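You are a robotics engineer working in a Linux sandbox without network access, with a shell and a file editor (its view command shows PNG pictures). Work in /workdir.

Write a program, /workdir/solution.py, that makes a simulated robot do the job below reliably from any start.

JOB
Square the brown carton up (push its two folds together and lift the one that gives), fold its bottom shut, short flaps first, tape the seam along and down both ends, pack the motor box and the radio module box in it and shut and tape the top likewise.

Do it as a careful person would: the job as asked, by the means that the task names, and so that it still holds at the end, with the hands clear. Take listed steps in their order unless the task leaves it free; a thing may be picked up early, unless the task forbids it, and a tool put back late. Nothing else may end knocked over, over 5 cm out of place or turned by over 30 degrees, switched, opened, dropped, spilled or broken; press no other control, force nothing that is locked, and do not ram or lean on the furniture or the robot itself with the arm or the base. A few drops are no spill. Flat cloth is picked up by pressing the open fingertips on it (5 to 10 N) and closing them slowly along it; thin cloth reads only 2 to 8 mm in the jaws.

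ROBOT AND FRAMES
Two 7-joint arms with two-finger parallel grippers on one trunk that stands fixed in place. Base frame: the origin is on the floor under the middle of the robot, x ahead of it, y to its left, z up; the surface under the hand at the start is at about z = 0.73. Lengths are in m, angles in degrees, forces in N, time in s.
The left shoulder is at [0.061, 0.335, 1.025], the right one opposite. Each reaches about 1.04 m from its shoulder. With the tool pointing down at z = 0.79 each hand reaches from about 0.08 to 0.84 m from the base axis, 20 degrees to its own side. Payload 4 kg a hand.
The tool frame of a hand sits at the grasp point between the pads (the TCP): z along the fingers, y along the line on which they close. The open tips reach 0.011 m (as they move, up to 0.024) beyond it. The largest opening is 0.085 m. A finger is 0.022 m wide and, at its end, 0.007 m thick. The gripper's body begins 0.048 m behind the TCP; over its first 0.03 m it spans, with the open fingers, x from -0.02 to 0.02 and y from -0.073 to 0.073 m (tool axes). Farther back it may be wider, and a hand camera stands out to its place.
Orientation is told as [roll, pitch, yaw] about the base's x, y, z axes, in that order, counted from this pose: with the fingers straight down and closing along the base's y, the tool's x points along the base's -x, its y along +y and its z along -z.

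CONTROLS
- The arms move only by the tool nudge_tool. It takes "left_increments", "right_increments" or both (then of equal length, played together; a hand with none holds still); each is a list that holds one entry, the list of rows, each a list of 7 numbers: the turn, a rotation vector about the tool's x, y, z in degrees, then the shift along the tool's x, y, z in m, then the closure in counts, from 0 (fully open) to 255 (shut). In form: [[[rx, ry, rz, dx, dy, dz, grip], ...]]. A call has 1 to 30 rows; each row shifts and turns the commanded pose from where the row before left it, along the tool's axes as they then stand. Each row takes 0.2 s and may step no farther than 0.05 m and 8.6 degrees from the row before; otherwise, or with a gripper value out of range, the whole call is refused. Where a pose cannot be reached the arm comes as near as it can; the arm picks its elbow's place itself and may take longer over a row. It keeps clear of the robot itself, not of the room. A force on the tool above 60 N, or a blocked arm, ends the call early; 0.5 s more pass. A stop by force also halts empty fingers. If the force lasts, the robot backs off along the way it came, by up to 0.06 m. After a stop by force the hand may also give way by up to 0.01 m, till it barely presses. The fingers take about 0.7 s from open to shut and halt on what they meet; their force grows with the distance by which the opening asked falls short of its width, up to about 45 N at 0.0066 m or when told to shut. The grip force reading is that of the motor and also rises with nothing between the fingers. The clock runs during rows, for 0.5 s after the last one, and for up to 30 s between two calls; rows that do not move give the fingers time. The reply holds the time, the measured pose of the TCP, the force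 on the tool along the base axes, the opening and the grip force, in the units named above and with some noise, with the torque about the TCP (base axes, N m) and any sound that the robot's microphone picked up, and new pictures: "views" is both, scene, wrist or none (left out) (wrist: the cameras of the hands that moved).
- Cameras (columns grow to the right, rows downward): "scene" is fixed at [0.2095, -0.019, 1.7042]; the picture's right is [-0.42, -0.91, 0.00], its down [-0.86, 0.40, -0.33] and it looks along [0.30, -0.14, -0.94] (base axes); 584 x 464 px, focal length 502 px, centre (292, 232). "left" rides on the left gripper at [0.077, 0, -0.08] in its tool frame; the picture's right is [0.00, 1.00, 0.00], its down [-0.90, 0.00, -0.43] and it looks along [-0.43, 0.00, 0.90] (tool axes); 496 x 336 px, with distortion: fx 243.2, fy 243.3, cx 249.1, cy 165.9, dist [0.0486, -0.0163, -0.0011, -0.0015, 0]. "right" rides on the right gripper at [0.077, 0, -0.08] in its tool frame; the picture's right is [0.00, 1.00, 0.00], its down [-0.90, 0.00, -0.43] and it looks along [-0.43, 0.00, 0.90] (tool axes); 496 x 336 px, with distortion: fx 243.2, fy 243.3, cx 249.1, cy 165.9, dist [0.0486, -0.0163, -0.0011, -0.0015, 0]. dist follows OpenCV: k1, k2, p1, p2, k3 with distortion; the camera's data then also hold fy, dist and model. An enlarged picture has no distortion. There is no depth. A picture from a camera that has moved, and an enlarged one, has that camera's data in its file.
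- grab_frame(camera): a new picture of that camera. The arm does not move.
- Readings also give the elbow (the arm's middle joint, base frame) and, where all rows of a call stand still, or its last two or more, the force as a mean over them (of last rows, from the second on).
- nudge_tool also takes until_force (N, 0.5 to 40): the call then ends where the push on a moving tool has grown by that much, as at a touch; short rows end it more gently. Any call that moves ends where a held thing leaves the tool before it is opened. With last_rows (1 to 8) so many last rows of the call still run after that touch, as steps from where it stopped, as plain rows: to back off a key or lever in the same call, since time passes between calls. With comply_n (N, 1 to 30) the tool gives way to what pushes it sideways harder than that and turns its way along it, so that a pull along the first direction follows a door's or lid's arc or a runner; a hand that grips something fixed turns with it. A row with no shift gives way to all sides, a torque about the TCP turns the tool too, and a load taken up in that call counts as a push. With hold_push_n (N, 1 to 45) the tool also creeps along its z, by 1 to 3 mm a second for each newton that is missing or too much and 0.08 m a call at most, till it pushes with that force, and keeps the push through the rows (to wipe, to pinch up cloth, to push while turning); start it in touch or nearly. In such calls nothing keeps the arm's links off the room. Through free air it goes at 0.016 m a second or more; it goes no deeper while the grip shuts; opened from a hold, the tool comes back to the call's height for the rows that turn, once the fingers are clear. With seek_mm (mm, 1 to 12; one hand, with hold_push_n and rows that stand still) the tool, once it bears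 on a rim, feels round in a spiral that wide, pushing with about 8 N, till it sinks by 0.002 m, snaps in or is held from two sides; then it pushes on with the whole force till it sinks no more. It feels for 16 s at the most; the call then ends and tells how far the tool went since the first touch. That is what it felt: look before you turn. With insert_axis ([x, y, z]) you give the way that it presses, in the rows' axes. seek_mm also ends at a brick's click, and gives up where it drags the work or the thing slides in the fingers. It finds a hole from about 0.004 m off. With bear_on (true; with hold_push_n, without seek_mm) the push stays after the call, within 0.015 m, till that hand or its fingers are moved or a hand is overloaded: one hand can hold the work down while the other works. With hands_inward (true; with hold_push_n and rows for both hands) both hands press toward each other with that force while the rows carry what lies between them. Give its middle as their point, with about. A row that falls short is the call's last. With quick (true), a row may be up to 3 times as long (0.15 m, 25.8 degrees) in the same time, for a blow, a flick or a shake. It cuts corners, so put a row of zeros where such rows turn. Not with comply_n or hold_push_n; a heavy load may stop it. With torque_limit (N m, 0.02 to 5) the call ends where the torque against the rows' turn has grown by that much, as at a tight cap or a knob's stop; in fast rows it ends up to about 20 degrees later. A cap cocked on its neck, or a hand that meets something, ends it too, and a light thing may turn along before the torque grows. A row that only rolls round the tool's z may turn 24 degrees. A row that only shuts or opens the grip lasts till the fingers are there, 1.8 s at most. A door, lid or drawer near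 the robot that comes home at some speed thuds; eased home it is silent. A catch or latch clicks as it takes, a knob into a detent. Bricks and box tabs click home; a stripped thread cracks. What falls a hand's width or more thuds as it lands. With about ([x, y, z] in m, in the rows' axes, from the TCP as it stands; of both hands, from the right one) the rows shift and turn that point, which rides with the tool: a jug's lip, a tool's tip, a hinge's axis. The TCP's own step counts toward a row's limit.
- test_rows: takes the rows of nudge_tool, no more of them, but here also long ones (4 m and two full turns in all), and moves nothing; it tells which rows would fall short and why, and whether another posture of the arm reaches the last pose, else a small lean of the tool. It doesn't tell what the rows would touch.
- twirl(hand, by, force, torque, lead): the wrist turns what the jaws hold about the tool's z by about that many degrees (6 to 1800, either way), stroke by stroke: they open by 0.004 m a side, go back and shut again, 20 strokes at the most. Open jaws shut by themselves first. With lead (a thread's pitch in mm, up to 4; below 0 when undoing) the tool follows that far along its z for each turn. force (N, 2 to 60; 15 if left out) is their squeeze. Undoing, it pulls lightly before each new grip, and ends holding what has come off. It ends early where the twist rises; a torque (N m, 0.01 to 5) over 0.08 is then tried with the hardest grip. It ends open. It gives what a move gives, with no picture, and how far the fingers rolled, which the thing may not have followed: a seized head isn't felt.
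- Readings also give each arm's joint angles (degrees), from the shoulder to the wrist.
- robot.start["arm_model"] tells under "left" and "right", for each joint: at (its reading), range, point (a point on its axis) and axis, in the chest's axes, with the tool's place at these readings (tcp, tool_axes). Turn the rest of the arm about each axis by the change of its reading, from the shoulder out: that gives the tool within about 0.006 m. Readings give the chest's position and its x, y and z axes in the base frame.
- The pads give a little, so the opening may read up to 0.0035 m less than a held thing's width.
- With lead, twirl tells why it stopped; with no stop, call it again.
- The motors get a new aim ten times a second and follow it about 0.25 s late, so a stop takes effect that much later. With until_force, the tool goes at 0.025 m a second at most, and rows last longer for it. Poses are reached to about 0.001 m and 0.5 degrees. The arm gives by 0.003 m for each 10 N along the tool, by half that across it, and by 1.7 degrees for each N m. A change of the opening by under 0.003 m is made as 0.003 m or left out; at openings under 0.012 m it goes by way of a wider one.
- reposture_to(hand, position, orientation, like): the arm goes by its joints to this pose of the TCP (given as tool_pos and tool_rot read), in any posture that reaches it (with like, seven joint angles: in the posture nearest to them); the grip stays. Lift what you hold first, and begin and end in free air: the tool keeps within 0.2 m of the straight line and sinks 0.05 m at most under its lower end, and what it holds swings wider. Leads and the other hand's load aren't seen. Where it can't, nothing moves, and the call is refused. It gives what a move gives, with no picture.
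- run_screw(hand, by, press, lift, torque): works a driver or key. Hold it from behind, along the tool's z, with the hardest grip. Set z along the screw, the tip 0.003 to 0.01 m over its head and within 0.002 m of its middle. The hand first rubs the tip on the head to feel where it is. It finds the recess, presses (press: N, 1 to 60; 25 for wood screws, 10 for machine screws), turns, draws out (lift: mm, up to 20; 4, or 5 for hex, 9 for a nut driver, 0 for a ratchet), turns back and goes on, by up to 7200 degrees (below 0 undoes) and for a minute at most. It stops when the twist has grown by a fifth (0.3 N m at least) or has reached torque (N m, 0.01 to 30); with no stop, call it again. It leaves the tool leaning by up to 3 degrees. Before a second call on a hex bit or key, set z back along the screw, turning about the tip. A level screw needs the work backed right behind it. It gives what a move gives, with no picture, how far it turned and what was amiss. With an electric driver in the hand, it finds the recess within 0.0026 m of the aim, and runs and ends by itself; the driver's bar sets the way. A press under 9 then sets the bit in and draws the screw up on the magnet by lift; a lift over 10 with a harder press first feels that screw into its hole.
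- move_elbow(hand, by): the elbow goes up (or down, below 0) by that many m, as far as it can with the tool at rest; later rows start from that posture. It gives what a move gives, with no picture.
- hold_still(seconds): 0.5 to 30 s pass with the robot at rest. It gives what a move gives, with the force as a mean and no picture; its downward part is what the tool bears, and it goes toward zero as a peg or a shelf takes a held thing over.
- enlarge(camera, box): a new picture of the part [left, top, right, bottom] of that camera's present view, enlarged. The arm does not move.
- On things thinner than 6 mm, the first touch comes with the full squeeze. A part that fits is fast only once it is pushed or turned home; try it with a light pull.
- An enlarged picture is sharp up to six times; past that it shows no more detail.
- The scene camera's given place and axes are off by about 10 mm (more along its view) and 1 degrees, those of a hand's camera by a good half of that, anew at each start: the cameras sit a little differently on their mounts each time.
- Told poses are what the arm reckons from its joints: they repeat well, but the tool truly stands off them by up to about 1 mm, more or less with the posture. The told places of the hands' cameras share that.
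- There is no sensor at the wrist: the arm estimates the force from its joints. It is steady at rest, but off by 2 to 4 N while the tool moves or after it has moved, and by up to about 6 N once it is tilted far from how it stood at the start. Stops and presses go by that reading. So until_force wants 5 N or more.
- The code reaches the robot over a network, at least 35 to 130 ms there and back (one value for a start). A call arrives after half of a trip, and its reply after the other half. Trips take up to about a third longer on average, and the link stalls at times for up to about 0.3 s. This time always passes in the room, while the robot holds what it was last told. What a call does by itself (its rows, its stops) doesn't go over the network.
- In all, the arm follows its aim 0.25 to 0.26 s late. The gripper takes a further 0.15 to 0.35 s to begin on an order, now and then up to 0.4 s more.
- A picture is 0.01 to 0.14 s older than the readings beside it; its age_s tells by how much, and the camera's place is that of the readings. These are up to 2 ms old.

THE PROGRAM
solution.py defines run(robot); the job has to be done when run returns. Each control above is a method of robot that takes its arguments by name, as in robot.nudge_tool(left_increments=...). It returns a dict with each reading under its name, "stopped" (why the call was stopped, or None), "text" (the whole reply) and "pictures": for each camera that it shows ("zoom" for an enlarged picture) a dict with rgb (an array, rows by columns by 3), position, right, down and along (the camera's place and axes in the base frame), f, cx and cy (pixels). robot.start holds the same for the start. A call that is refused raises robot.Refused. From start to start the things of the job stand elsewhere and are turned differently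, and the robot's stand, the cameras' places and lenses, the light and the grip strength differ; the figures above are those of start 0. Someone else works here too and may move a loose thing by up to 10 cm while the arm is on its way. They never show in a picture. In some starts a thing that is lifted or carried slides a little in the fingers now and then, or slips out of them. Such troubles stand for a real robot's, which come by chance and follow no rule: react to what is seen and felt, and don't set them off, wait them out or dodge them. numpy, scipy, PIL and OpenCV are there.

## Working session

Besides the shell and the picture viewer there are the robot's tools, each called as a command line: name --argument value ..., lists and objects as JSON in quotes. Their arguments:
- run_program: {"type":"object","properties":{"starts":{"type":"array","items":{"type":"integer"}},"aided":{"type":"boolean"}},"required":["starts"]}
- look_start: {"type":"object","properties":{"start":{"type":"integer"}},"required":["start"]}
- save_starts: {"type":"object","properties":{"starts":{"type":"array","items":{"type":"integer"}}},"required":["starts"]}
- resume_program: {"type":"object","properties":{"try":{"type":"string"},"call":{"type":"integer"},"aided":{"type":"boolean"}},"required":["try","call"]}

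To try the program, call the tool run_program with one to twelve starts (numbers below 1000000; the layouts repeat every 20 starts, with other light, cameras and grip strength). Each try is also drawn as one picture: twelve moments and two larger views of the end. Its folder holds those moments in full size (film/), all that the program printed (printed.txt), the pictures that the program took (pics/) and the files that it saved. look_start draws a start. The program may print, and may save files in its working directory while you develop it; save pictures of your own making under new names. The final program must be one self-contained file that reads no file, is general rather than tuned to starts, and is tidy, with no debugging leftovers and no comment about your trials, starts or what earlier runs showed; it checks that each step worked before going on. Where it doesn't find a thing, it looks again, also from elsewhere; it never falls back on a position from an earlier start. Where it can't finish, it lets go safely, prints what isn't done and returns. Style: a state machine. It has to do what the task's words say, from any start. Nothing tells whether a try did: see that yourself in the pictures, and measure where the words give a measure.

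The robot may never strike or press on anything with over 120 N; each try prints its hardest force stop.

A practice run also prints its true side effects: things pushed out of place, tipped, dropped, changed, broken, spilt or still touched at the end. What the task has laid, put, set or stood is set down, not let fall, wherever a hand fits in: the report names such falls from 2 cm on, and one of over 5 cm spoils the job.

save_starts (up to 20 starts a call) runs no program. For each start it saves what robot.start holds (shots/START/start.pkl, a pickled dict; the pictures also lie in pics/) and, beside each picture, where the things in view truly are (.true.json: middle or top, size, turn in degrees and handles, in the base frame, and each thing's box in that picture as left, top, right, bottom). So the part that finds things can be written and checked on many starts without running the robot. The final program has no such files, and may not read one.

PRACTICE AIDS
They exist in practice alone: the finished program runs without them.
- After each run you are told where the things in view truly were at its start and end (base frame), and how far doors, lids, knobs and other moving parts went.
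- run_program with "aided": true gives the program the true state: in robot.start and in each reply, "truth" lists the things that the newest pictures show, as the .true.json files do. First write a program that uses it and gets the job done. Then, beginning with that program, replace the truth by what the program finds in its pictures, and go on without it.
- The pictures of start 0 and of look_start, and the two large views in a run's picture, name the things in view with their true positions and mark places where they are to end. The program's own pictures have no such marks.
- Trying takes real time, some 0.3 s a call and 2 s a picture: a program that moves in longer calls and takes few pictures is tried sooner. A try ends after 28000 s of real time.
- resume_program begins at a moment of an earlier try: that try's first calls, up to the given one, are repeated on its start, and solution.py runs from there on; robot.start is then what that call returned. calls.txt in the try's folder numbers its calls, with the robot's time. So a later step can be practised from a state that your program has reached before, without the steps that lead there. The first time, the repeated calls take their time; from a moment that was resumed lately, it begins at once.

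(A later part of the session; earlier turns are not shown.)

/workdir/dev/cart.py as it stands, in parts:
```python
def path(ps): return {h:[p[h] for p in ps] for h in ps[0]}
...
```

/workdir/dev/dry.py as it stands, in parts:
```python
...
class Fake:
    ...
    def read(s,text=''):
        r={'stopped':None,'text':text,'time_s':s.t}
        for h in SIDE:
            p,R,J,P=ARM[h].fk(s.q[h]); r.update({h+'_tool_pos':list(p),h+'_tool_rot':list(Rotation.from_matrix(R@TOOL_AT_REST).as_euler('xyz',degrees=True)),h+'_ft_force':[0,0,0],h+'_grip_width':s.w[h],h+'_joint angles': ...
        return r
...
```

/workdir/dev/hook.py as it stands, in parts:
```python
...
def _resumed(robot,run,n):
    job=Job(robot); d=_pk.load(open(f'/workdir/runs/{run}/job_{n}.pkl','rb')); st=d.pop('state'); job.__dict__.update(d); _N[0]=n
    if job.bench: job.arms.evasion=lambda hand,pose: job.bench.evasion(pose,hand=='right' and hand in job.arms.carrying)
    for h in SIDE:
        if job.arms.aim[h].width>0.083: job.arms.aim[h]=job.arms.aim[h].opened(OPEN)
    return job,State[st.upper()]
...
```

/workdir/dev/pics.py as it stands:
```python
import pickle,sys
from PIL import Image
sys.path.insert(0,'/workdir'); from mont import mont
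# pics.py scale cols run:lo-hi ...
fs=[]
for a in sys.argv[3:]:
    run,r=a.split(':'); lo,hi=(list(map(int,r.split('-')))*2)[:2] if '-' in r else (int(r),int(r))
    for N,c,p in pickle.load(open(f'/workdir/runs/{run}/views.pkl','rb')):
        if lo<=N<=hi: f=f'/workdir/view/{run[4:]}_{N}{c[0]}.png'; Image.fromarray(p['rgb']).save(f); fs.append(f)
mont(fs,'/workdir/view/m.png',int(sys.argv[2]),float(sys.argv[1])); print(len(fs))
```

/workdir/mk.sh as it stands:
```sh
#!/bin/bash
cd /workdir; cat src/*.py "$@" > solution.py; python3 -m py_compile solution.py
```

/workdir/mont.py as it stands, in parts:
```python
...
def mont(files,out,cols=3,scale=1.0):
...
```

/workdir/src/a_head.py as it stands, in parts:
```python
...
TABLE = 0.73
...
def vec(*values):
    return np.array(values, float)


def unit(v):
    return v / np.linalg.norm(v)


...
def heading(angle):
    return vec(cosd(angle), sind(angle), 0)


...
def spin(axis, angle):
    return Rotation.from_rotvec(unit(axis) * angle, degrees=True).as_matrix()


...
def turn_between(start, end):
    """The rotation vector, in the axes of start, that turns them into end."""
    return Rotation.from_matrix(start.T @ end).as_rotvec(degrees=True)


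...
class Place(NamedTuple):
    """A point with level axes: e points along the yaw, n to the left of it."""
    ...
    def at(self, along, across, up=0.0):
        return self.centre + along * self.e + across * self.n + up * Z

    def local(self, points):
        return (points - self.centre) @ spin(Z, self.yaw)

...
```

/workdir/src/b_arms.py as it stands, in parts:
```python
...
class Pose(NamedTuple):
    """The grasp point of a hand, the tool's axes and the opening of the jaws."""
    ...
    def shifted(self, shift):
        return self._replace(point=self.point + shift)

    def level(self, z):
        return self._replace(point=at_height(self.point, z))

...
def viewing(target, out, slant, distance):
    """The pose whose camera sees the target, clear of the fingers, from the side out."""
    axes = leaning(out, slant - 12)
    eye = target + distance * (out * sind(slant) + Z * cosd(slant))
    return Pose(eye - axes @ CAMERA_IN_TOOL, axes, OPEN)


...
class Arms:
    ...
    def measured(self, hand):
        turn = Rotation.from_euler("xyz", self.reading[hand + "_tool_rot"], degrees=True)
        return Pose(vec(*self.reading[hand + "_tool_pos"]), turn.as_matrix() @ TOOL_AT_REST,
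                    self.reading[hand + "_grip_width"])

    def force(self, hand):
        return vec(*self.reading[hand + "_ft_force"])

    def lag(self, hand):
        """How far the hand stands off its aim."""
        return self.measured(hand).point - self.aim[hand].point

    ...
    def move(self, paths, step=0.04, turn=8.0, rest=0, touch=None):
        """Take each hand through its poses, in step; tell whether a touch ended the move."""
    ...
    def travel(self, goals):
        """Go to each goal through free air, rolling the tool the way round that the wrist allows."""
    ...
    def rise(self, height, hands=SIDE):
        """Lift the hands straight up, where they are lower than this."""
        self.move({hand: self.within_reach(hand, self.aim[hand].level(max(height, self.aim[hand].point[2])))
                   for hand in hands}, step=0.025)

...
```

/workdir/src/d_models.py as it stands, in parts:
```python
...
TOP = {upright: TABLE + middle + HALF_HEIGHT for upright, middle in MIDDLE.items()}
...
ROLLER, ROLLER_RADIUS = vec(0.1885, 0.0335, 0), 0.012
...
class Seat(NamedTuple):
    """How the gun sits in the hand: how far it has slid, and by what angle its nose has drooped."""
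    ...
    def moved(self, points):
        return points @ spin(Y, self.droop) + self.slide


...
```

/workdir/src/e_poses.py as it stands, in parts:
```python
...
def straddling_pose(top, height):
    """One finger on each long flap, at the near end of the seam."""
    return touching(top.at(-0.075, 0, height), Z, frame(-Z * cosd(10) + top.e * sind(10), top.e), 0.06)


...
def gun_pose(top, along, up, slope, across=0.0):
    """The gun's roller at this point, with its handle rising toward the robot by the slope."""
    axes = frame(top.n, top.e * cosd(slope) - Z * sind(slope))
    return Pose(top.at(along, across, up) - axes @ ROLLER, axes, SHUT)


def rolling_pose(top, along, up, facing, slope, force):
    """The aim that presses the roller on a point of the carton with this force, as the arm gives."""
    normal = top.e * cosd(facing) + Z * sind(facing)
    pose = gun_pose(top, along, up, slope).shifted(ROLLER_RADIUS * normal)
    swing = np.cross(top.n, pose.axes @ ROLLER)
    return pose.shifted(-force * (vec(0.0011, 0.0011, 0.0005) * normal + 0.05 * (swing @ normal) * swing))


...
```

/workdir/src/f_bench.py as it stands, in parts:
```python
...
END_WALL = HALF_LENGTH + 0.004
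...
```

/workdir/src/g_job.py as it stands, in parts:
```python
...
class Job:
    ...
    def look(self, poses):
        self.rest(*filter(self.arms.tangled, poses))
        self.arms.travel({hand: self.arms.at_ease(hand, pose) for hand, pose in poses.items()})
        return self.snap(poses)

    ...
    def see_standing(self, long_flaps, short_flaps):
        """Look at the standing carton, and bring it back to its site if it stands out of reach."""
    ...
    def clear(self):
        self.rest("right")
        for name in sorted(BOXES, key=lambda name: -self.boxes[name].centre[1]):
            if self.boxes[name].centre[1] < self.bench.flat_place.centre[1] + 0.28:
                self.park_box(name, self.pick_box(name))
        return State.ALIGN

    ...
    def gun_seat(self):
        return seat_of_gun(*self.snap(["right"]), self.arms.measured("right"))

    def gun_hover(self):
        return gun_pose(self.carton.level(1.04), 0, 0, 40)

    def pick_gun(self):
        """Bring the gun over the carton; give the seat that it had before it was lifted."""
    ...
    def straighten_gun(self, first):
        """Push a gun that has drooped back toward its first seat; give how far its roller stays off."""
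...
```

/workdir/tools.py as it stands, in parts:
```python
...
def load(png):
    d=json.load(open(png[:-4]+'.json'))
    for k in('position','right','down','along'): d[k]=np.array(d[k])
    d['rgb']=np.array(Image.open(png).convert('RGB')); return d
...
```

View /workdir/view/m.png

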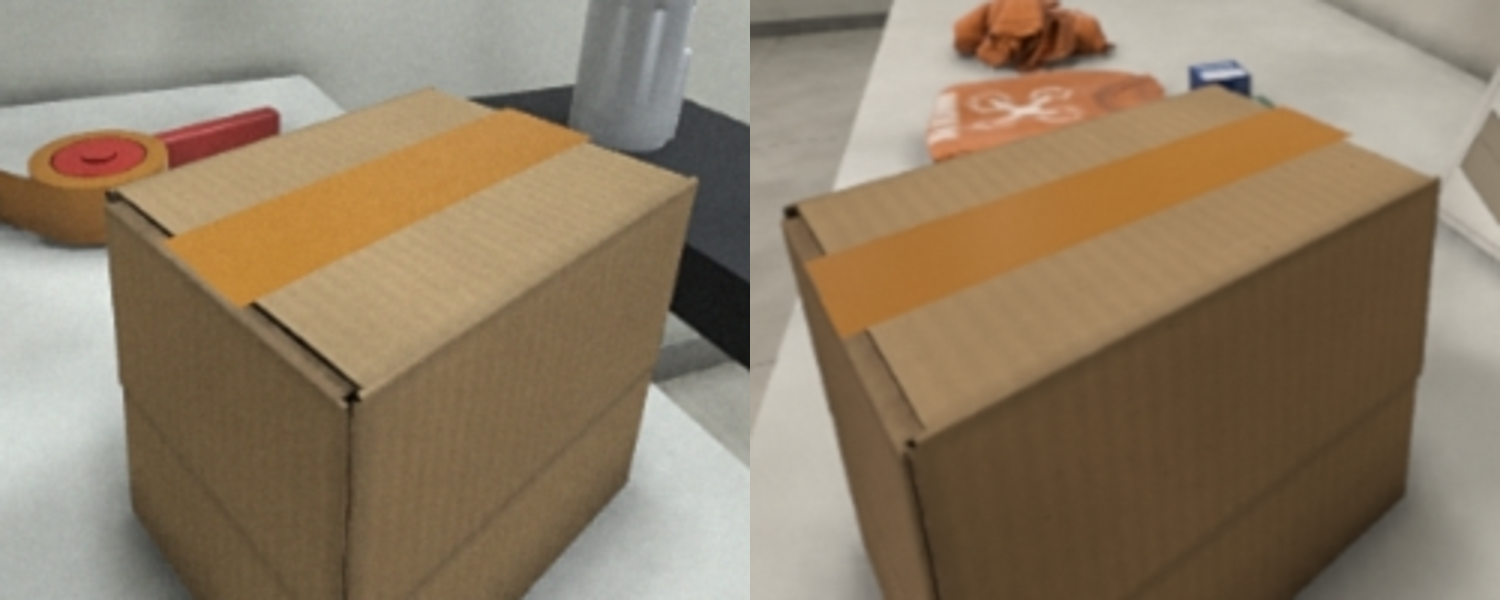

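```bash
cd /workdir; cat > dev/x.py <<'E'

def experiment(robot):
    job,st=_resumed(robot,'059_start12',211); arms=job.arms
    job.see_standing([45,90,0],[70]); offset=job.straighten_gun(job.pick_gun()); top=job.carton.level(TOP[False]); B=spin(Z,top.yaw)
    def go(poses,tag,**k):
        arms.move({'right':[p.shifted(-p.axes@offset) for p in poses]},**k); m=arms.measured('right'); a=arms.aim['right']
        print(tag,'roller',(1000*top.local(m.point+m.axes@(ROLLER+offset))).round(),'F',(arms.force('right')@B).round(1),'Mz',(vec(*arms.reading['right_moment'])@m.axes).round(2)[2],'lag',(1000*arms.lag('right')@B).round(1),turn_between(a.axes,m.axes).round(1)[2],'w',m.width,'g',arms.reading['right_grasp_force'],arms.heard); arms.heard.clear()
    arms.travel({"left": viewing(top.centre, heading(85), 50, 0.4)})
    go([gun_pose(top,0.135,0.08,92),gun_pose(top,0.126,-0.05,92)],'out',step=0.025,turn=6)
    arms.travel({"left": straddling_pose(top, 0.09)}); arms.move({"left": straddling_pose(top, -0.009)}, step=0.006, rest=2)
    for slope,Fs,across in ((101,(2,4,6),-0.03),(92,(3,6,9,12),0.03),(101,(8,11,14),0.0)):
        sh=across*top.n; z=-0.05 if across else -0.09
        go([gun_pose(top,0.128,z,slope).shifted(sh)],f'--{slope}',step=0.01,rest=3)
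        for F in Fs: go([rolling_pose(top,END_WALL,z,0,slope,F).shifted(sh)],F,step=0.004,rest=3)
        job.gun_seat()
        go([rolling_pose(top,END_WALL,z+0.035,0,slope,F).shifted(sh)],'up',step=0.005,rest=3)
        go([gun_pose(top,0.14,z+0.035,slope).shifted(sh)],'off',step=0.005,rest=3); job.gun_seat()
    go([gun_pose(top,0.135,0.1,92)],'out',step=0.025)
    arms.rise(1.0,['left']); job.look({'left':viewing(top.at(0.1,0,-0.05),unit(top.e+1.2*top.n),55,0.27)})
E
./mk.sh dev/hook.py dev/x.py
```

```text
(no output)
```

resume_program --try "059_start12" --call 211

```text
start 12: the program ran to its end; ended at 397 s after 22 calls; force stops 0; side effects: none; picture: runs/064_start12/film.png
truly, at the start (base frame, m): brown carton middle [0.489, -0.116, 0.732], turned 15.0 degrees; motor box middle [0.571, 0.103, 0.75], turned -5.0 degrees; brown carton inside top [0.5, -0.157, 0.803], turned 15.0 degrees; radio module box middle [0.498, 0.212, 0.746], turned 140.0 degrees; brown carton left bottom flap middle [0.48, -0.201, 0.738], turned to 0.0 degrees (shut 90.0, open 0.0); brown carton left wall middle [0.46, -0.124, 0.738], turned to 2.0 degrees (shut 90.0, open 0.0); folded orange t-shirt middle [0.49, 0.418, 0.761], turned -89.0 degrees; brown carton front bottom flap middle [0.511, -0.197, 0.732], turned to 0.0 degrees (shut 90.0, open 0.0); brown carton left top flap middle [0.44, -0.046, 0.738], turned to 0.0 degrees (shut 90.0, open 0.0); brown carton back top flap middle [0.603, 0.001, 0.741], turned to 0.0 degrees (shut 90.0, open 0.0); folded orange t-shirt middle [0.493, 0.422, 0.74], turned -91.0 degrees; brown carton front top flap middle [0.468, -0.035, 0.732], turned to 0.0 degrees (shut 90.0, open 0.0); brown carton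 right top flap middle [0.633, 0.004, 0.734], turned to -0.0 degrees (shut 90.0, open 0.0); red tape gun middle [0.529, -0.369, 0.759], turned 16.0 degrees; brown carton back bottom flap middle [0.646, -0.162, 0.741], turned to 0.0 degrees (shut 90.0, open 0.0); brown carton back wall middle [0.625, -0.081, 0.741], turned to 178.0 degrees (shut 90.0, open 0.0)
truly, at the end (base frame, m): brown carton middle [0.413, 0.214, 0.849], turned -152.0 degrees; brown carton inside top [0.447, 0.151, 0.891], turned -152.0 degrees; radio module box middle [0.665, 0.333, 0.746], turned -90.0 degrees; brown carton front bottom flap middle [0.423, 0.195, 0.925], turned to 38.6 degrees (shut 90.0, open 0.0); brown carton left bottom flap middle [0.505, 0.183, 0.896], turned to 85.4 degrees (shut 90.0, open 0.0); brown carton left wall middle [0.537, 0.2, 0.849], turned to 89.9 degrees (shut 90.0, open 0.0); brown carton back bottom flap middle [0.471, 0.108, 0.925], turned to 38.5 degrees (shut 90.0, open 0.0); folded orange t-shirt middle [0.49, 0.418, 0.761], turned -89.0 degrees; brown carton right bottom flap middle [0.389, 0.12, 0.896], turned to 85.5 degrees (shut 90.0, open 0.0); brown carton front top flap middle [0.413, 0.214, 0.765], turned to 1.3 degrees (shut 90.0, open 0.0); brown carton left top flap middle [0.537, 0.2, 0.769], turned to 0.0 degrees (shut 90.0, open 0.0); brown carton right wall middle [0.358, 0.103, 0.849], turned to 89.9 degrees (shut 90.0, open 0.0); brown carton back wall middle [0.481, 0.088, 0.849], turned to 90.1 degrees (shut 90.0, open 0.0); brown carton right top flap middle [0.358, 0.103, 0.769], turned to 0.2 degrees (shut 90.0, open 0.0); brown carton back top flap middle [0.481, 0.088, 0.765], turned to -0.6 degrees (shut 90.0, open 0.0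); red tape gun middle [0.472, -0.072, 0.758], turned 1.0 degrees
truly, parts that move: brown carton left bottom flap turns from 90 (shut) to 0 (open) degrees: 0 at the start, 0 to 86.6 on the way, 85.4 at the end; brown carton left wall turns from 90 (shut) to 0 (open) degrees: 2 at the start, 2 to 89.9 on the way, 89.9 at the end; brown carton front bottom flap turns from 90 (shut) to 0 (open) degrees: 0 at the start, 0 to 39.8 on the way, 38.6 at the end; brown carton left top flap turns from 90 (shut) to 0 (open) degrees: 0 at the start, 0 to 0 on the way, 0 at the end; brown carton back top flap turns from 90 (shut) to 0 (open) degrees: 0 at the start, -0.6 to 0 on the way, -0.6 at the end; brown carton front top flap turns from 90 (shut) to 0 (open) degrees: 0 at the start, 0 to 1.4 on the way, 1.3 at the end; brown carton right top flap turns from 90 (shut) to 0 (open) degrees: -0 at the start, -0 to 0.2 on the way, 0.2 at the end; brown carton back bottom flap turns from 90 (shut) to 0 (open) degrees: 0 at the start, 0 to 39.1 on the way, 38.5 at the end
CRASH
```

```bash
cd /workdir; grep -v " go \|experiment" runs/064_start12/log.txt | cut -c1-200; tail -3 runs/064_start12/calls.txt
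```

```text
   [214] saw upturned carton [ 0.469 -0.03 ] 20.5 [41. 69. 42. 70.] q=0.94 moved 1  (1.6s)
   [221] saw tape gun [ 0.489 -0.398] 16.1 [] q=0.90 moved 37  (0.1s)
      [226] confirm tape gun 146/146
      [230] seat [ 2.4 -1.   0.6] 1.4 roller [ 2.3 -1.   5.3] true centre None
      [233] stop: stopped in row 7 (right hand): the held thing left the tool; the commanded pose is now the measured one
Traceback (most recent call last):
  File "solution.py", line 1656, in run
    job.see_standing([45,90,0],[70]); offset=job.straighten_gun(job.pick_gun()); top=job.carton.level(TOP[False]); B=spin(Z,top.yaw)
                                                                ~~~~~~~~~~~~^^
  File "solution.py", line 1459, in pick_gun
    arms.travel({"right": self.gun_hover()})
    ~~~~~~~~~~~^^^^^^^^^^^^^^^^^^^^^^^^^^^^^
  File "solution.py", line 271, in travel
    self.sweep(paths, step=0.048, turn=8.4)
    ~~~~~~~~~~^^^^^^^^^^^^^^^^^^^^^^^^^^^^^
  File "solution.py", line 255, in sweep
    self.move(paths_of([rows[index] for index in part]), 1.01 * step, 1.01 * turn)
    ~~~~~~~~~^^^^^^^^^^^^^^^^^^^^^^^^^^^^^^^^^^^^^^^^^^^^^^^^^^^^^^^^^^^^^^^^^^^^^
  File "solution.py", line 1692, in _move4
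    n=len(self.heard); r=_move3(self,paths,step,turn,rest,touch); fr=_sys._getframe(1)
                         ~~~~~~^^^^^^^^^^^^^^^^^^^^^^^^^^^^^^^^^
  File "solution.py", line 1663, in _move2
    r=_move(self,paths,step,turn,rest,touch)
  File "solution.py", line 241, in move
    raise Setback("a thing slipped out of the fingers")
<run_path>.Setback: a thing slipped out of the fingers
231 393.4 s nudge_tool
232 395.3 s nudge_tool
233 397.2 s nudge_tool
```

```bash
cd /workdir; ls runs/064_start12/film; tail -12 runs/064_start12/calls.txt; cat runs/064_start12/printed.txt; python3 - <<'E'
import sys,glob; sys.path.insert(0,'/workdir'); from mont import mont
fs=sorted(glob.glob('/workdir/runs/064_start12/film/*.png'))[-2:]
mont(fs,'/workdir/view/m.png',2,1.0)
E
```

```text
00_361s.png
01_361s.png
02_361s.png
03_381s.png
04_381s.png
05_381s.png
06_381s.png
07_381s.png
08_381s.png
09_397s.png
10_397s.png
11_397s.png
222 379.3 s nudge_tool
223 380.9 s nudge_tool
224 381.0 s grab_frame
225 382.3 s nudge_tool
226 382.4 s grab_frame
227 383.4 s nudge_tool
228 386.4 s nudge_tool
229 388.5 s nudge_tool
230 388.6 s grab_frame
231 393.4 s nudge_tool
232 395.3 s nudge_tool
233 397.2 s nudge_tool
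CRASH
```

View /workdir/view/m.png

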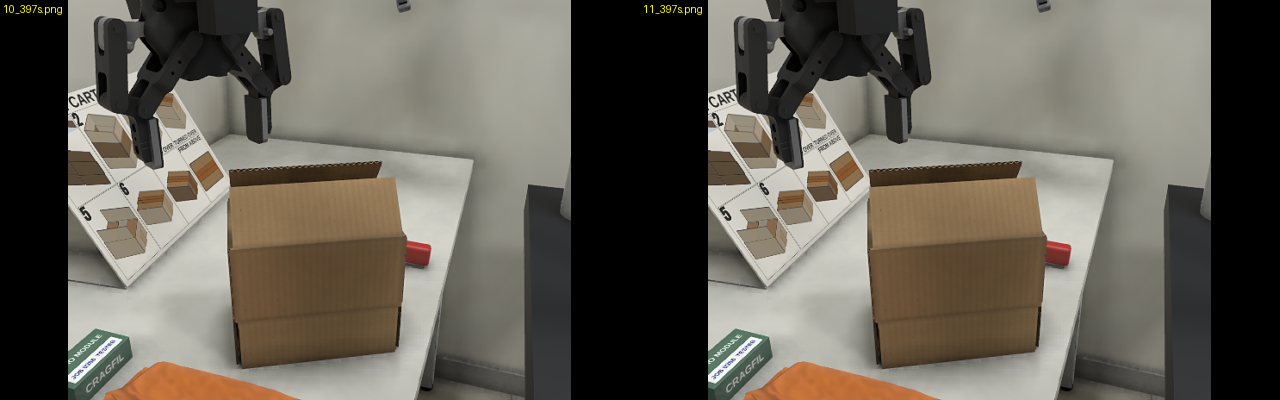

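```bash
cd /workdir; cp dev/x.py dev/x_far.py; cat > dev/x.py <<'E'

def experiment(robot):
    job,st=_resumed(robot,'059_start12',211); arms=job.arms; _N[0]=232
    rows=[r for r in _pk.load(open('/workdir/runs/064_start12/rows.pkl','rb')) if r[0]==233][0]
    arms.aim['right']=Pose(*rows[1]['right'][0]); arms.carrying['right']=arms.aim['right']
    job.gun_seat()
    for r in rows[2]:
        arms.move({'right':Pose(*r['right'])},step=0.0495,turn=8.55); m=arms.measured('right')
        print(arms.reading['time_s'],m.point,m.axes[:,2],m.width,arms.reading['right_grasp_force'],arms.force('right')); job.gun_seat()
    job.carton=Place(vec(0.469,-0.03,TABLE),20.5); arms.travel({'right':job.gun_hover()}); job.gun_seat()
E
./mk.sh dev/hook.py dev/x.py
```

```text
(no output)
```

resume_program --try "064_start12" --call 232 --aided true

```text
start 12: the program ran to its end; ended at 415 s after 17 calls; force stops 0; side effects: tape gun is still touched; picture: runs/065_start12/film.png
truly, at the start (base frame, m): brown carton middle [0.489, -0.116, 0.732], turned 15.0 degrees; motor box middle [0.571, 0.103, 0.75], turned -5.0 degrees; brown carton inside top [0.5, -0.157, 0.803], turned 15.0 degrees; radio module box middle [0.498, 0.212, 0.746], turned 140.0 degrees; brown carton left bottom flap middle [0.48, -0.201, 0.738], turned to 0.0 degrees (shut 90.0, open 0.0); brown carton left wall middle [0.46, -0.124, 0.738], turned to 2.0 degrees (shut 90.0, open 0.0); folded orange t-shirt middle [0.49, 0.418, 0.761], turned -89.0 degrees; brown carton front bottom flap middle [0.511, -0.197, 0.732], turned to 0.0 degrees (shut 90.0, open 0.0); brown carton left top flap middle [0.44, -0.046, 0.738], turned to 0.0 degrees (shut 90.0, open 0.0); brown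 carton back top flap middle [0.603, 0.001, 0.741], turned to 0.0 degrees (shut 90.0, open 0.0); folded orange t-shirt middle [0.493, 0.422, 0.74], turned -91.0 degrees; brown carton front top flap middle [0.468, -0.035, 0.732], turned to 0.0 degrees (shut 90.0, open 0.0); brown carton right top flap middle [0.633, 0.004, 0.734], turned to -0.0 degrees (shut 90.0, open 0.0); red tape gun middle [0.529, -0.369, 0.759], turned 16.0 degrees; brown carton back bottom flap middle [0.646, -0.162, 0.741], turned to 0.0 degrees (shut 90.0, open 0.0); brown carton back wall middle [0.625, -0.081, 0.741], turned to 178.0 degrees (shut 90.0, open 0.0)
truly, at the end (base frame, m): brown carton middle [0.446, 0.038, 0.849], turned -160.0 degrees; radio module box middle [0.665, 0.333, 0.746], turned -90.0 degrees; red tape gun middle [0.394, -0.029, 1.164], turned 61.0 degrees; brown carton back bottom flap middle [0.487, -0.076, 0.925], turned to 39.1 degrees (shut 90.0, open 0.0); brown carton front bottom flap middle [0.454, 0.017, 0.925], turned to 39.8 degrees (shut 90.0, open 0.0); folded orange t-shirt middle [0.49, 0.418, 0.761], turned -89.0 degrees; brown carton right wall middle [0.375, -0.065, 0.849], turned to 89.1 degrees (shut 90.0, open 0.0); brown carton left bottom flap middle [0.532, -0.006, 0.895], turned to 86.6 degrees (shut 90.0, open 0.0); brown carton left wall middle [0.566, 0.006, 0.849], turned to 89.1 degrees (shut 90.0, open 0.0); brown carton right top flap middle [0.375, -0.065, 0.769], turned to 0.2 degrees (shut 90.0, open 0.0); brown carton front top flap middle [0.447, 0.037, 0.765], turned to 1.4 degrees (shut 90.0, open 0.0)
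truly, parts that move: brown carton left bottom flap turns from 90 (shut) to 0 (open) degrees: 0 at the start, 0 to 86.6 on the way, 86.6 at the end; brown carton left wall turns from 90 (shut) to 0 (open) degrees: 2 at the start, 2 to 89.1 on the way, 89.1 at the end; brown carton front bottom flap turns from 90 (shut) to 0 (open) degrees: 0 at the start, 0 to 39.8 on the way, 39.8 at the end; brown carton left top flap turns from 90 (shut) to 0 (open) degrees: 0 at the start, 0 to 0 on the way, 0 at the end; brown carton back top flap turns from 90 (shut) to 0 (open) degrees: 0 at the start, -0.3 to 0 on the way, -0.3 at the end; brown carton front top flap turns from 90 (shut) to 0 (open) degrees: 0 at the start, 0 to 1.4 on the way, 1.4 at the end; brown carton right top flap turns from 90 (shut) to 0 (open) degrees: -0 at the start, -0 to 0.2 on the way, 0.2 at the end; brown carton back bottom flap turns from 90 (shut) to 0 (open) degrees: 0 at the start, 0 to 39.1 on the way, 39.1 at the end
```

```bash
cd /workdir; cat runs/065_start12/log.txt | cut -c1-200 | head -40
```

```text
      [233] seat [15.  -2.   1.6] 35.7 roller [-20.5  -2.  111.6] true centre [ 54.2 -17.6  26.9]
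397.6 [ 0.476 -0.373  1.089] [-0.042  0.112 -0.993] 0.022 19.6 [ 1.   1.1 -5.9]
      [235] seat [15.  -1.9  1.3] 36.0 roller [-21.   -1.9 112. ] true centre [ 53.4 -17.9  27.3]
399.8 [ 0.467 -0.347  1.097] [-0.087  0.221 -0.971] 0.022 20.1 [ 0.2  0.6 -6.6]
      [237] seat [14.7 -1.5  1.7] 35.8 roller [-20.9  -1.5 112. ] true centre [ 53.8 -17.4  26.7]
402.0 [ 0.456 -0.323  1.105] [-0.128  0.326 -0.937] 0.022 20.3 [-0.7  0.5 -6.1]
      [239] seat [15.  -1.8  1.9] 35.9 roller [-20.9  -1.8 112.5] true centre [ 53.6 -17.7  27.3]
404.4 [ 0.446 -0.297  1.114] [-0.161  0.434 -0.887] 0.022 20.0 [ 1.2  0.8 -6.6]
      [241] seat [15.2 -1.6  1.3] 36.3 roller [-21.4  -1.6 112.9] true centre [ 54.1 -17.2  27.1]
406.6 [ 0.436 -0.273  1.122] [-0.201  0.53  -0.824] 0.022 19.6 [ 0.8 -0.2 -6.8]
      [243] seat [15.1 -1.5  1. ] 36.5 roller [-22.   -1.5 113.2] true centre [ 53.5 -17.2  27. ]
409.0 [ 0.425 -0.247  1.129] [-0.233  0.621 -0.749] 0.022 20.1 [ 1.  -1.2 -6.4]
      [245] seat [15.2 -1.5  0.8] 36.3 roller [-21.4  -1.5 112.4] true centre [ 53.7 -17.6  27.2]
411.3 [ 0.415 -0.222  1.138] [-0.262  0.7   -0.665] 0.022 19.7 [ 0.6 -0.1 -4.9]
      [247] seat [15.4 -1.1 -0.2] 38.2 roller [-25.   -1.1 116.4] true centre [ 53.5 -17.3  27.5]
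      [249] seat [16.   0.6 -0.1] 38.0 roller [-24.    0.6 116. ] true centre [ 54.9 -16.6  26.5]
```

```bash
cd /workdir; cat > dev/x.py <<'E'

def experiment(robot):
    job,st=_resumed(robot,'059_start12',211); arms=job.arms; _N[0]=232
    rows=[r for r in _pk.load(open('/workdir/runs/064_start12/rows.pkl','rb')) if r[0]==233][0]
    arms.aim['right']=P0=Pose(*rows[1]['right'][0]); arms.carrying['right']=arms.aim['right']
    P=[Pose(*r['right']) for r in rows[2]]
    for i in range(4):
        for path in (P,P[-2::-1]+[P0]):
            try: arms.move({'right':path},step=0.0495,turn=8.55)
            except Setback: print(arms.reading['text']); return
            m=arms.measured('right'); print(arms.reading['time_s'],m.point,m.width,arms.reading['right_grasp_force'],arms.force('right')); job.gun_seat()
E
./mk.sh dev/hook.py dev/x.py
```

```text
(no output)
```

resume_program --try "064_start12" --call 232

```text
start 12: the program ran to its end; ended at 401 s after 4 calls; force stops 0; side effects: tape gun on the floor; picture: runs/066_start12/film.png
truly, at the start (base frame, m): brown carton middle [0.489, -0.116, 0.732], turned 15.0 degrees; motor box middle [0.571, 0.103, 0.75], turned -5.0 degrees; brown carton inside top [0.5, -0.157, 0.803], turned 15.0 degrees; radio module box middle [0.498, 0.212, 0.746], turned 140.0 degrees; brown carton left bottom flap middle [0.48, -0.201, 0.738], turned to 0.0 degrees (shut 90.0, open 0.0); brown carton left wall middle [0.46, -0.124, 0.738], turned to 2.0 degrees (shut 90.0, open 0.0); folded orange t-shirt middle [0.49, 0.418, 0.761], turned -89.0 degrees; brown carton front bottom flap middle [0.511, -0.197, 0.732], turned to 0.0 degrees (shut 90.0, open 0.0); brown carton left top flap middle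 [0.44, -0.046, 0.738], turned to 0.0 degrees (shut 90.0, open 0.0); brown carton back top flap middle [0.603, 0.001, 0.741], turned to 0.0 degrees (shut 90.0, open 0.0); folded orange t-shirt middle [0.493, 0.422, 0.74], turned -91.0 degrees; brown carton front top flap middle [0.468, -0.035, 0.732], turned to 0.0 degrees (shut 90.0, open 0.0); brown carton right top flap middle [0.633, 0.004, 0.734], turned to -0.0 degrees (shut 90.0, open 0.0); red tape gun middle [0.529, -0.369, 0.759], turned 16.0 degrees; brown carton back bottom flap middle [0.646, -0.162, 0.741], turned to 0.0 degrees (shut 90.0, open 0.0); brown carton back wall middle [0.625, -0.081, 0.741], turned to 178.0 degrees (shut 90.0, open 0.0)
truly, at the end (base frame, m): brown carton middle [0.446, 0.038, 0.849], turned -160.0 degrees; motor box middle [0.665, 0.453, 0.75], turned 0.0 degrees; radio module box middle [0.665, 0.333, 0.746], turned -90.0 degrees; red tape gun middle [0.472, -0.376, 0.811], turned 24.0 degrees; folded orange t-shirt middle [0.49, 0.418, 0.761], turned -89.0 degrees; folded orange t-shirt middle [0.493, 0.422, 0.74], turned -91.0 degrees; brown carton back bottom flap middle [0.487, -0.076, 0.925], turned to 39.1 degrees (shut 90.0, open 0.0); brown carton front bottom flap middle [0.454, 0.017, 0.925], turned to 39.8 degrees (shut 90.0, open 0.0); brown carton back wall middle [0.494, -0.097, 0.849], turned to 90.9 degrees (shut 90.0, open 0.0); brown carton right bottom flap middle [0.408, -0.053, 0.895], turned to 86.5 degrees (shut 90.0, open 0.0); brown carton left bottom flap middle [0.532, -0.006, 0.895], turned to 86.6 degrees (shut 90.0, open 0.0); brown carton right wall middle [0.375, -0.065, 0.849], turned to 89.1 degrees (shut 90.0, open 0.0); brown carton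 left wall middle [0.566, 0.006, 0.849], turned to 89.1 degrees (shut 90.0, open 0.0); brown carton back top flap middle [0.494, -0.097, 0.765], turned to -0.3 degrees (shut 90.0, open 0.0); brown carton front top flap middle [0.447, 0.037, 0.765], turned to 1.4 degrees (shut 90.0, open 0.0)
truly, parts that move: brown carton left bottom flap turns from 90 (shut) to 0 (open) degrees: 0 at the start, 0 to 86.6 on the way, 86.6 at the end; brown carton left wall turns from 90 (shut) to 0 (open) degrees: 2 at the start, 2 to 89.1 on the way, 89.1 at the end; brown carton front bottom flap turns from 90 (shut) to 0 (open) degrees: 0 at the start, 0 to 39.8 on the way, 39.8 at the end; brown carton left top flap turns from 90 (shut) to 0 (open) degrees: 0 at the start, 0 to 0 on the way, 0 at the end; brown carton back top flap turns from 90 (shut) to 0 (open) degrees: 0 at the start, -0.3 to 0 on the way, -0.3 at the end; brown carton front top flap turns from 90 (shut) to 0 (open) degrees: 0 at the start, 0 to 1.4 on the way, 1.4 at the end; brown carton right top flap turns from 90 (shut) to 0 (open) degrees: -0 at the start, -0 to 0.2 on the way, 0.2 at the end; brown carton back bottom flap turns from 90 (shut) to 0 (open) degrees: 0 at the start, 0 to 39.1 on the way, 39.1 at the end
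CRASH
```

```bash
cd /workdir; cat runs/066_start12/log.txt | cut -c1-200 | head -40
```

```text
397.3 [ 0.415 -0.222  1.138] 0.022 19.8 [ 1.7  0.2 -4.8]
      [234] seat [15.1 -1.4  0.8] 36.6 roller [-22.1  -1.4 113.2] true centre None
400.8 [ 0.486 -0.397  1.084] 0.022 0.0 [-0.5  1.1 -2.5]
Traceback (most recent call last):
  File "solution.py", line 1656, in run
    if 'experiment' in globals(): experiment(_Spy(robot))
                                  ~~~~~~~~~~^^^^^^^^^^^^^
  File "solution.py", line 1717, in experiment
    m=arms.measured('right'); print(arms.reading['time_s'],m.point,m.width,arms.reading['right_grasp_force'],arms.force('right')); job.gun_seat()
                                                                                                                                   ~~~~~~~~~~~~^^
  File "solution.py", line 1435, in gun_seat
    return seat_of_gun(*self.snap(["right"]), self.arms.measured("right"))
  File "solution.py", line 1705, in seat_of_gun
    s=_seat(view,hand); t=_T.get('red tape gun')
  File "solution.py", line 756, in seat_of_gun
    raise Setback("the tape gun does not sit in the hand")
<run_path>.Setback: the tape gun does not sit in the hand
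```

```bash
cd /workdir; python3 - <<'E'
s=open('/workdir/dev/x_far.py').read()
s=s.replace("job.see_standing([45,90,0],[70]); offset=job.straighten_gun(job.pick_gun());","_N[0]=246; job.carton=Place(vec(0.469,-0.03,TABLE),20.5); offset=vec(0.0066,0.0009,0.0019); arms.aim['right']=arms.carrying['right']=job.gun_hover();")
s=s.replace('''    arms.travel({"left": viewing(top.centre, heading(85), 50, 0.4)})\n''','')
open('/workdir/dev/x.py','w').write(s)
E
sed -n 244,247p runs/063_start12/calls.txt; ./mk.sh dev/hook.py dev/x.py
```

```text
244 415.1 s grab_frame
245 418.5 s nudge_tool
246 418.6 s grab_frame
247 422.8 s nudge_tool
```

resume_program --try "063_start12" --call 246

```text
start 12: the program ran to its end; ended at 459 s after 18 calls; force stops 0; side effects: carton back bottom is still touched; carton front bottom is still touched; tape gun is still touched; picture: runs/067_start12/film.png
truly, at the start (base frame, m): brown carton middle [0.489, -0.116, 0.732], turned 15.0 degrees; motor box middle [0.571, 0.103, 0.75], turned -5.0 degrees; brown carton inside top [0.5, -0.157, 0.803], turned 15.0 degrees; radio module box middle [0.498, 0.212, 0.746], turned 140.0 degrees; brown carton left bottom flap middle [0.48, -0.201, 0.738], turned to 0.0 degrees (shut 90.0, open 0.0); brown carton left wall middle [0.46, -0.124, 0.738], turned to 2.0 degrees (shut 90.0, open 0.0); folded orange t-shirt middle [0.49, 0.418, 0.761], turned -89.0 degrees; brown carton front bottom flap middle [0.511, -0.197, 0.732], turned to 0.0 degrees (shut 90.0, open 0.0); brown carton left top flap middle [0.44, -0.046, 0.738], turned to 0.0 degrees (shut 90.0, open 0.0); brown carton back top flap middle [0.603, 0.001, 0.741], turned to 0.0 degrees (shut 90.0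, open 0.0); folded orange t-shirt middle [0.493, 0.422, 0.74], turned -91.0 degrees; brown carton front top flap middle [0.468, -0.035, 0.732], turned to 0.0 degrees (shut 90.0, open 0.0); brown carton right top flap middle [0.633, 0.004, 0.734], turned to -0.0 degrees (shut 90.0, open 0.0); red tape gun middle [0.529, -0.369, 0.759], turned 16.0 degrees; brown carton back bottom flap middle [0.646, -0.162, 0.741], turned to 0.0 degrees (shut 90.0, open 0.0); brown carton back wall middle [0.625, -0.081, 0.741], turned to 178.0 degrees (shut 90.0, open 0.0)
truly, at the end (base frame, m): brown carton middle [0.445, 0.037, 0.849], turned -160.0 degrees; brown carton inside top [0.47, -0.031, 0.891], turned -160.0 degrees; radio module box middle [0.665, 0.333, 0.746], turned -90.0 degrees; brown carton right bottom flap middle [0.407, -0.054, 0.894], turned to 89.7 degrees (shut 90.0, open 0.0); brown carton right wall middle [0.374, -0.066, 0.849], turned to 89.6 degrees (shut 90.0, open 0.0); brown carton back bottom flap middle [0.482, -0.065, 0.898], turned to 90.0 degrees (shut 90.0, open 0.0); brown carton front bottom flap middle [0.457, 0.003, 0.898], turned to 90.0 degrees (shut 90.0, open 0.0); red tape gun middle [0.6, 0.047, 0.984], turned 57.0 degrees; brown carton back wall middle [0.494, -0.098, 0.849], turned to 90.4 degrees (shut 90.0, open 0.0); brown carton left bottom flap middle [0.531, -0.008, 0.894], turned to 89.7 degrees (shut 90.0, open 0.0); brown carton right top flap middle [0.375, -0.066, 0.769], turned to 0.2 degrees (shut 90.0, open 0.0); brown carton front top flap middle [0.446, 0.037, 0.766], turned to 0.8 degrees (shut 90.0, open 0.0); brown carton left wall middle [0.565, 0.004, 0.85], turned to 89.6 degrees (shut 90.0, open 0.0);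 brown carton left top flap middle [0.566, 0.005, 0.77], turned to 0.0 degrees (shut 90.0, open 0.0); carton leaflet middle [0.858, -0.04, 0.863], turned -85.0 degrees
truly, parts that move: brown carton left bottom flap turns from 90 (shut) to 0 (open) degrees: 0 at the start, 0 to 89.7 on the way, 89.7 at the end; brown carton left wall turns from 90 (shut) to 0 (open) degrees: 2 at the start, 2 to 89.7 on the way, 89.6 at the end; brown carton front bottom flap turns from 90 (shut) to 0 (open) degrees: 0 at the start, 0 to 90 on the way, 90 at the end; brown carton left top flap turns from 90 (shut) to 0 (open) degrees: 0 at the start, 0 to 0 on the way, 0 at the end; brown carton back top flap turns from 90 (shut) to 0 (open) degrees: 0 at the start, -0.3 to 0.4 on the way, 0.4 at the end; brown carton front top flap turns from 90 (shut) to 0 (open) degrees: 0 at the start, 0 to 1.4 on the way, 0.8 at the end; brown carton right top flap turns from 90 (shut) to 0 (open) degrees: -0 at the start, -0 to 0.2 on the way, 0.2 at the end; brown carton back bottom flap turns from 90 (shut) to 0 (open) degrees: 0 at the start, 0 to 90 on the way, 90 at the end
CRASH
```

```bash
cd /workdir; grep -v " go \|experiment" runs/067_start12/log.txt | cut -c1-200
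```

```text
out roller [127.  -0. -51.] F [-0.2  1.  -5.2] Mz 0.17 lag [ 0.7 -0.6 -0.7] -0.0 w 0.0217 g 19.7 []
--101 roller [128. -31. -51.] F [ 1.9  0.  -6. ] Mz 0.23 lag [-0.3 -1.  -0.7] -0.0 w 0.0217 g 19.6 []
2 roller [114. -31. -50.] F [ 2.9  1.1 -4.5] Mz -0.35 lag [ 0.9 -0.9 -0.5] -0.7 w 0.022 g 19.7 []
4 roller [110. -31. -49.] F [ 4.7  0.7 -3.5] Mz -0.45 lag [ 1.6 -1.3 -0.2] -0.9 w 0.0224 g 19.5 []
6 roller [104. -31. -48.] F [ 5.1  0.5 -5.3] Mz -0.35 lag [ 0.8 -1.3 -0.4] -0.9 w 0.0231 g 19.4 []
      [255] seat [18.9 -2.8 -2.1] 1.0 roller [18.9 -2.8  1.2] true centre None
up roller [103. -32. -12.] F [ 5.2  1.8 -7. ] Mz -0.3 lag [ 0.4 -1.5 -0.2] -0.7 w 0.0231 g 19.9 []
off roller [139. -29. -16.] F [ 0.1  1.7 -3.1] Mz 0.19 lag [ 0.3 -0.6 -2. ] 0.4 w 0.0217 g 20.3 []
      [258] seat [18.7 -0.7 -0.1] 4.2 roller [18.2 -0.7 13.6] true centre None
--92 roller [127.  29. -51.] F [ 0.9 -0.4 -5.1] Mz 0.26 lag [ 0.1 -0.7 -0.7] 0.2 w 0.0217 g 19.2 []
3 roller [112.  30. -50.] F [ 5.   1.6 -4.3] Mz -0.44 lag [ 1.4 -0.5 -0.4] -1.0 w 0.022 g 20.4 []
6 roller [104.  29. -48.] F [ 4.9  0.5 -4.7] Mz -0.5 lag [ 1.6 -0.9  0.7] -1.1 w 0.0227 g 19.2 []
9 roller [ 96.  29. -47.] F [ 5.1  0.6 -4.6] Mz -0.47 lag [ 1.6 -0.8  0.2] -1.2 w 0.0234 g 19.5 []
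12 roller [ 87.  29. -47.] F [ 4.9  1.7 -4.8] Mz -0.5 lag [ 1.3 -0.9 -0.3] -1.2 w 0.0248 g 19.8 []
Traceback (most recent call last):
  File "solution.py", line 1656, in run
    job.gun_seat()
    ~~~~~~~~~~~~^^
  File "solution.py", line 1435, in gun_seat
    return seat_of_gun(*self.snap(["right"]), self.arms.measured("right"))
  File "solution.py", line 1705, in seat_of_gun
    s=_seat(view,hand); t=_T.get('red tape gun')
  File "solution.py", line 756, in seat_of_gun
    raise Setback("the tape gun does not sit in the hand")
<run_path>.Setback: the tape gun does not sit in the hand
```

```bash
cd /workdir; cat > dev/x.py <<'E'

def experiment(robot):
    job,st=_resumed(robot,'059_start12',211); arms=job.arms
    _N[0]=246; job.carton=Place(vec(0.469,-0.03,TABLE),20.5); O=[vec(0.0066,0.0009,0.0019)]; arms.aim['right']=arms.carrying['right']=job.gun_hover()
    top=job.carton.level(TOP[False]); B=spin(Z,top.yaw); first=Seat(vec(0.0022,-0.001,0.0004),1.3)
    def go(poses,tag,**k):
        arms.move({'right':[p.shifted(-p.axes@O[0]) for p in poses]},**k); m=arms.measured('right'); a=arms.aim['right']
        print(tag,'roller',(1000*top.local(m.point+m.axes@(ROLLER+O[0]))).round(),'F',(arms.force('right')@B).round(1),'Mz',(vec(*arms.reading['right_moment'])@m.axes).round(2)[2],'w',m.width,arms.heard); arms.heard.clear()
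    def seat(): O[0]=job.gun_seat().moved(ROLLER)-first.moved(ROLLER)
    go([gun_pose(top,0.135,0.08,92),gun_pose(top,0.126,-0.05,92)],'out',step=0.025,turn=6)
    arms.travel({"left": straddling_pose(top, 0.09)}); arms.move({"left": straddling_pose(top, -0.009)}, step=0.006, rest=2)
    for gap,F,step,across,z in ((0.13,6,0.01,-0.035,-0.05),(0.135,7,0.049,0.035,-0.05),(0.16,7,0.049,0.0,-0.095)):
        sh=across*top.n; slope=92; seat()
        go([gun_pose(top,gap,z,slope).shifted(sh)],f'--{step}',step=0.01,rest=3)
        go([rolling_pose(top,END_WALL,z,0,slope,F).shifted(sh)],F,step=step,rest=3)
        go([rolling_pose(top,END_WALL,z+0.035,0,slope,F).shifted(sh)],'up',step=0.005,rest=3)
        go([gun_pose(top,0.14,z+0.035,slope).shifted(sh)],'off',step=0.005,rest=3)
    go([gun_pose(top,0.135,0.1,92)],'out',step=0.025)
    arms.rise(1.0,['left']); job.look({'left':viewing(top.at(0.1,0,-0.05),unit(top.e+1.2*top.n),55,0.27)})
E
./mk.sh dev/hook.py dev/x.py
```

```text
(no output)
```

resume_program --try "063_start12" --call 246

```text
start 12: the program ran to its end; ended at 477 s after 27 calls; force stops 0; side effects: tape gun is still touched; picture: runs/068_start12/film.png
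truly, at the start (base frame, m): brown carton middle [0.489, -0.116, 0.732], turned 15.0 degrees; motor box middle [0.571, 0.103, 0.75], turned -5.0 degrees; brown carton inside top [0.5, -0.157, 0.803], turned 15.0 degrees; radio module box middle [0.498, 0.212, 0.746], turned 140.0 degrees; brown carton left bottom flap middle [0.48, -0.201, 0.738], turned to 0.0 degrees (shut 90.0, open 0.0); brown carton left wall middle [0.46, -0.124, 0.738], turned to 2.0 degrees (shut 90.0, open 0.0); folded orange t-shirt middle [0.49, 0.418, 0.761], turned -89.0 degrees; brown carton front bottom flap middle [0.511, -0.197, 0.732], turned to 0.0 degrees (shut 90.0, open 0.0); brown carton left top flap middle [0.44, -0.046, 0.738], turned to 0.0 degrees (shut 90.0, open 0.0); brown carton back top flap middle [0.603, 0.001, 0.741], turned to 0.0 degrees (shut 90.0, open 0.0); folded orange t-shirt middle [0.493, 0.422, 0.74], turned -91.0 degrees; brown carton front top flap middle [0.468, -0.035, 0.732], turned to 0.0 degrees (shut 90.0, open 0.0); brown carton right top flap middle [0.633, 0.004, 0.734], turned to -0.0 degrees (shut 90.0, open 0.0); red tape gun middle [0.529, -0.369, 0.759], turned 16.0 degrees; brown carton back bottom flap middle [0.646, -0.162, 0.741], turned to 0.0 degrees (shut 90.0, open 0.0); brown carton back wall middle [0.625, -0.081, 0.741], turned to 178.0 degrees (shut 90.0, open 0.0)
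truly, at the end (base frame, m): brown carton middle [0.445, 0.038, 0.849], turned -160.0 degrees; radio module box middle [0.665, 0.333, 0.746], turned -90.0 degrees; red tape gun middle [0.652, 0.026, 1.13], turned 144.0 degrees; brown carton left bottom flap middle [0.532, -0.006, 0.895], turned to 87.2 degrees (shut 90.0, open 0.0); brown carton left wall middle [0.565, 0.006, 0.849], turned to 89.5 degrees (shut 90.0, open 0.0); brown carton front bottom flap middle [0.455, 0.012, 0.919], turned to 52.0 degrees (shut 90.0, open 0.0); brown carton back bottom flap middle [0.484, -0.071, 0.919], turned to 52.0 degrees (shut 90.0, open 0.0); brown carton left top flap middle [0.565, 0.006, 0.769], turned to 0.0 degrees (shut 90.0, open 0.0); brown carton back wall middle [0.494, -0.097, 0.849], turned to 90.5 degrees (shut 90.0, open 0.0); brown carton front top flap middle [0.445, 0.038, 0.765], turned to 0.9 degrees (shut 90.0, open 0.0); brown carton right wall middle [0.374, -0.065, 0.849], turned to 89.5 degrees (shut 90.0, open 0.0); carton leaflet middle [0.858, -0.04, 0.863], turned -85.0 degrees; brown carton right top flap middle [0.374, -0.065, 0.769], turned to 0.2 degrees (shut 90.0, open 0.0); folded orange t-shirt middle [0.49, 0.418, 0.761], turned -89.0 degrees
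truly, parts that move: brown carton left bottom flap turns from 90 (shut) to 0 (open) degrees: 0 at the start, 0 to 89.7 on the way, 87.2 at the end; brown carton left wall turns from 90 (shut) to 0 (open) degrees: 2 at the start, 2 to 89.7 on the way, 89.5 at the end; brown carton front bottom flap turns from 90 (shut) to 0 (open) degrees: 0 at the start, 0 to 90 on the way, 52 at the end; brown carton left top flap turns from 90 (shut) to 0 (open) degrees: 0 at the start, 0 to 0 on the way, 0 at the end; brown carton back top flap turns from 90 (shut) to 0 (open) degrees: 0 at the start, 0 to 0 on the way, 0 at the end; brown carton front top flap turns from 90 (shut) to 0 (open) degrees: 0 at the start, 0 to 1.4 on the way, 0.9 at the end; brown carton right top flap turns from 90 (shut) to 0 (open) degrees: -0 at the start, -0 to 0.2 on the way, 0.2 at the end; brown carton back bottom flap turns from 90 (shut) to 0 (open) degrees: 0 at the start, 0 to 90 on the way, 52 at the end
```

```bash
cd /workdir; grep -v " go \|experiment" runs/068_start12/log.txt | cut -c1-200
```

```text
out roller [125.  -1. -51.] F [ 0.1  1.  -4.5] Mz 0.15 w 0.0217 []
      [251] seat [13.1 -0.1 -1.7] 4.5 roller [12.5 -0.1 13.1] true centre None
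--0.01 roller [129. -36. -51.] F [ 1.   1.5 -6.2] Mz 0.28 w 0.0217 []
6 roller [104. -36. -49.] F [ 4.8  0.5 -4.1] Mz -0.48 w 0.0227 []
up roller [103. -36. -14.] F [ 4.4  0.8 -6.4] Mz -0.43 w 0.0227 []
off roller [140. -36. -16.] F [ 2.1  1.6 -5.5] Mz 0.27 w 0.0217 []
      [256] seat [14.5 -0.9 -1.6] 4.4 roller [13.9 -0.9 13.1] true centre None
--0.049 roller [134.  35. -51.] F [ 0.7  1.3 -6.3] Mz 0.15 w 0.0217 []
7 roller [100.  35. -48.] F [ 4.7  0.3 -4.4] Mz -0.44 w 0.0234 []
up roller [ 99.  34. -13.] F [ 3.5  0.4 -4.2] Mz -0.28 w 0.0234 []
off roller [139.  34. -15.] F [ 0.2  1.  -4.2] Mz 0.19 w 0.0217 []
      [261] seat [16.3 -0.5 -1.3] 4.5 roller [15.7 -0.5 13.5] true centre None
--0.049 roller [159.  -0. -96.] F [ 1.5  0.8 -5.2] Mz 0.32 w 0.0217 []
7 roller [101.  -0. -93.] F [ 6.2  0.3 -4.2] Mz -0.38 w 0.0231 []
up roller [ 99.  -1. -58.] F [ 5.3  0.9 -6.5] Mz -0.29 w 0.0231 []
off roller [140.   1. -60.] F [ 2.7  0.7 -4.3] Mz 0.29 w 0.0217 []
out roller [135.   1. 100.] F [ 2.   0.6 -5.2] Mz 0.28 w 0.0217 []
      [267] stop: stopped in row 4 (left hand): the held thing left the tool; the commanded pose is now the measured one
```

```bash
cd /workdir; python3 dev/pics.py 1.5 2 068_start12:262-290
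```

```text
1
```

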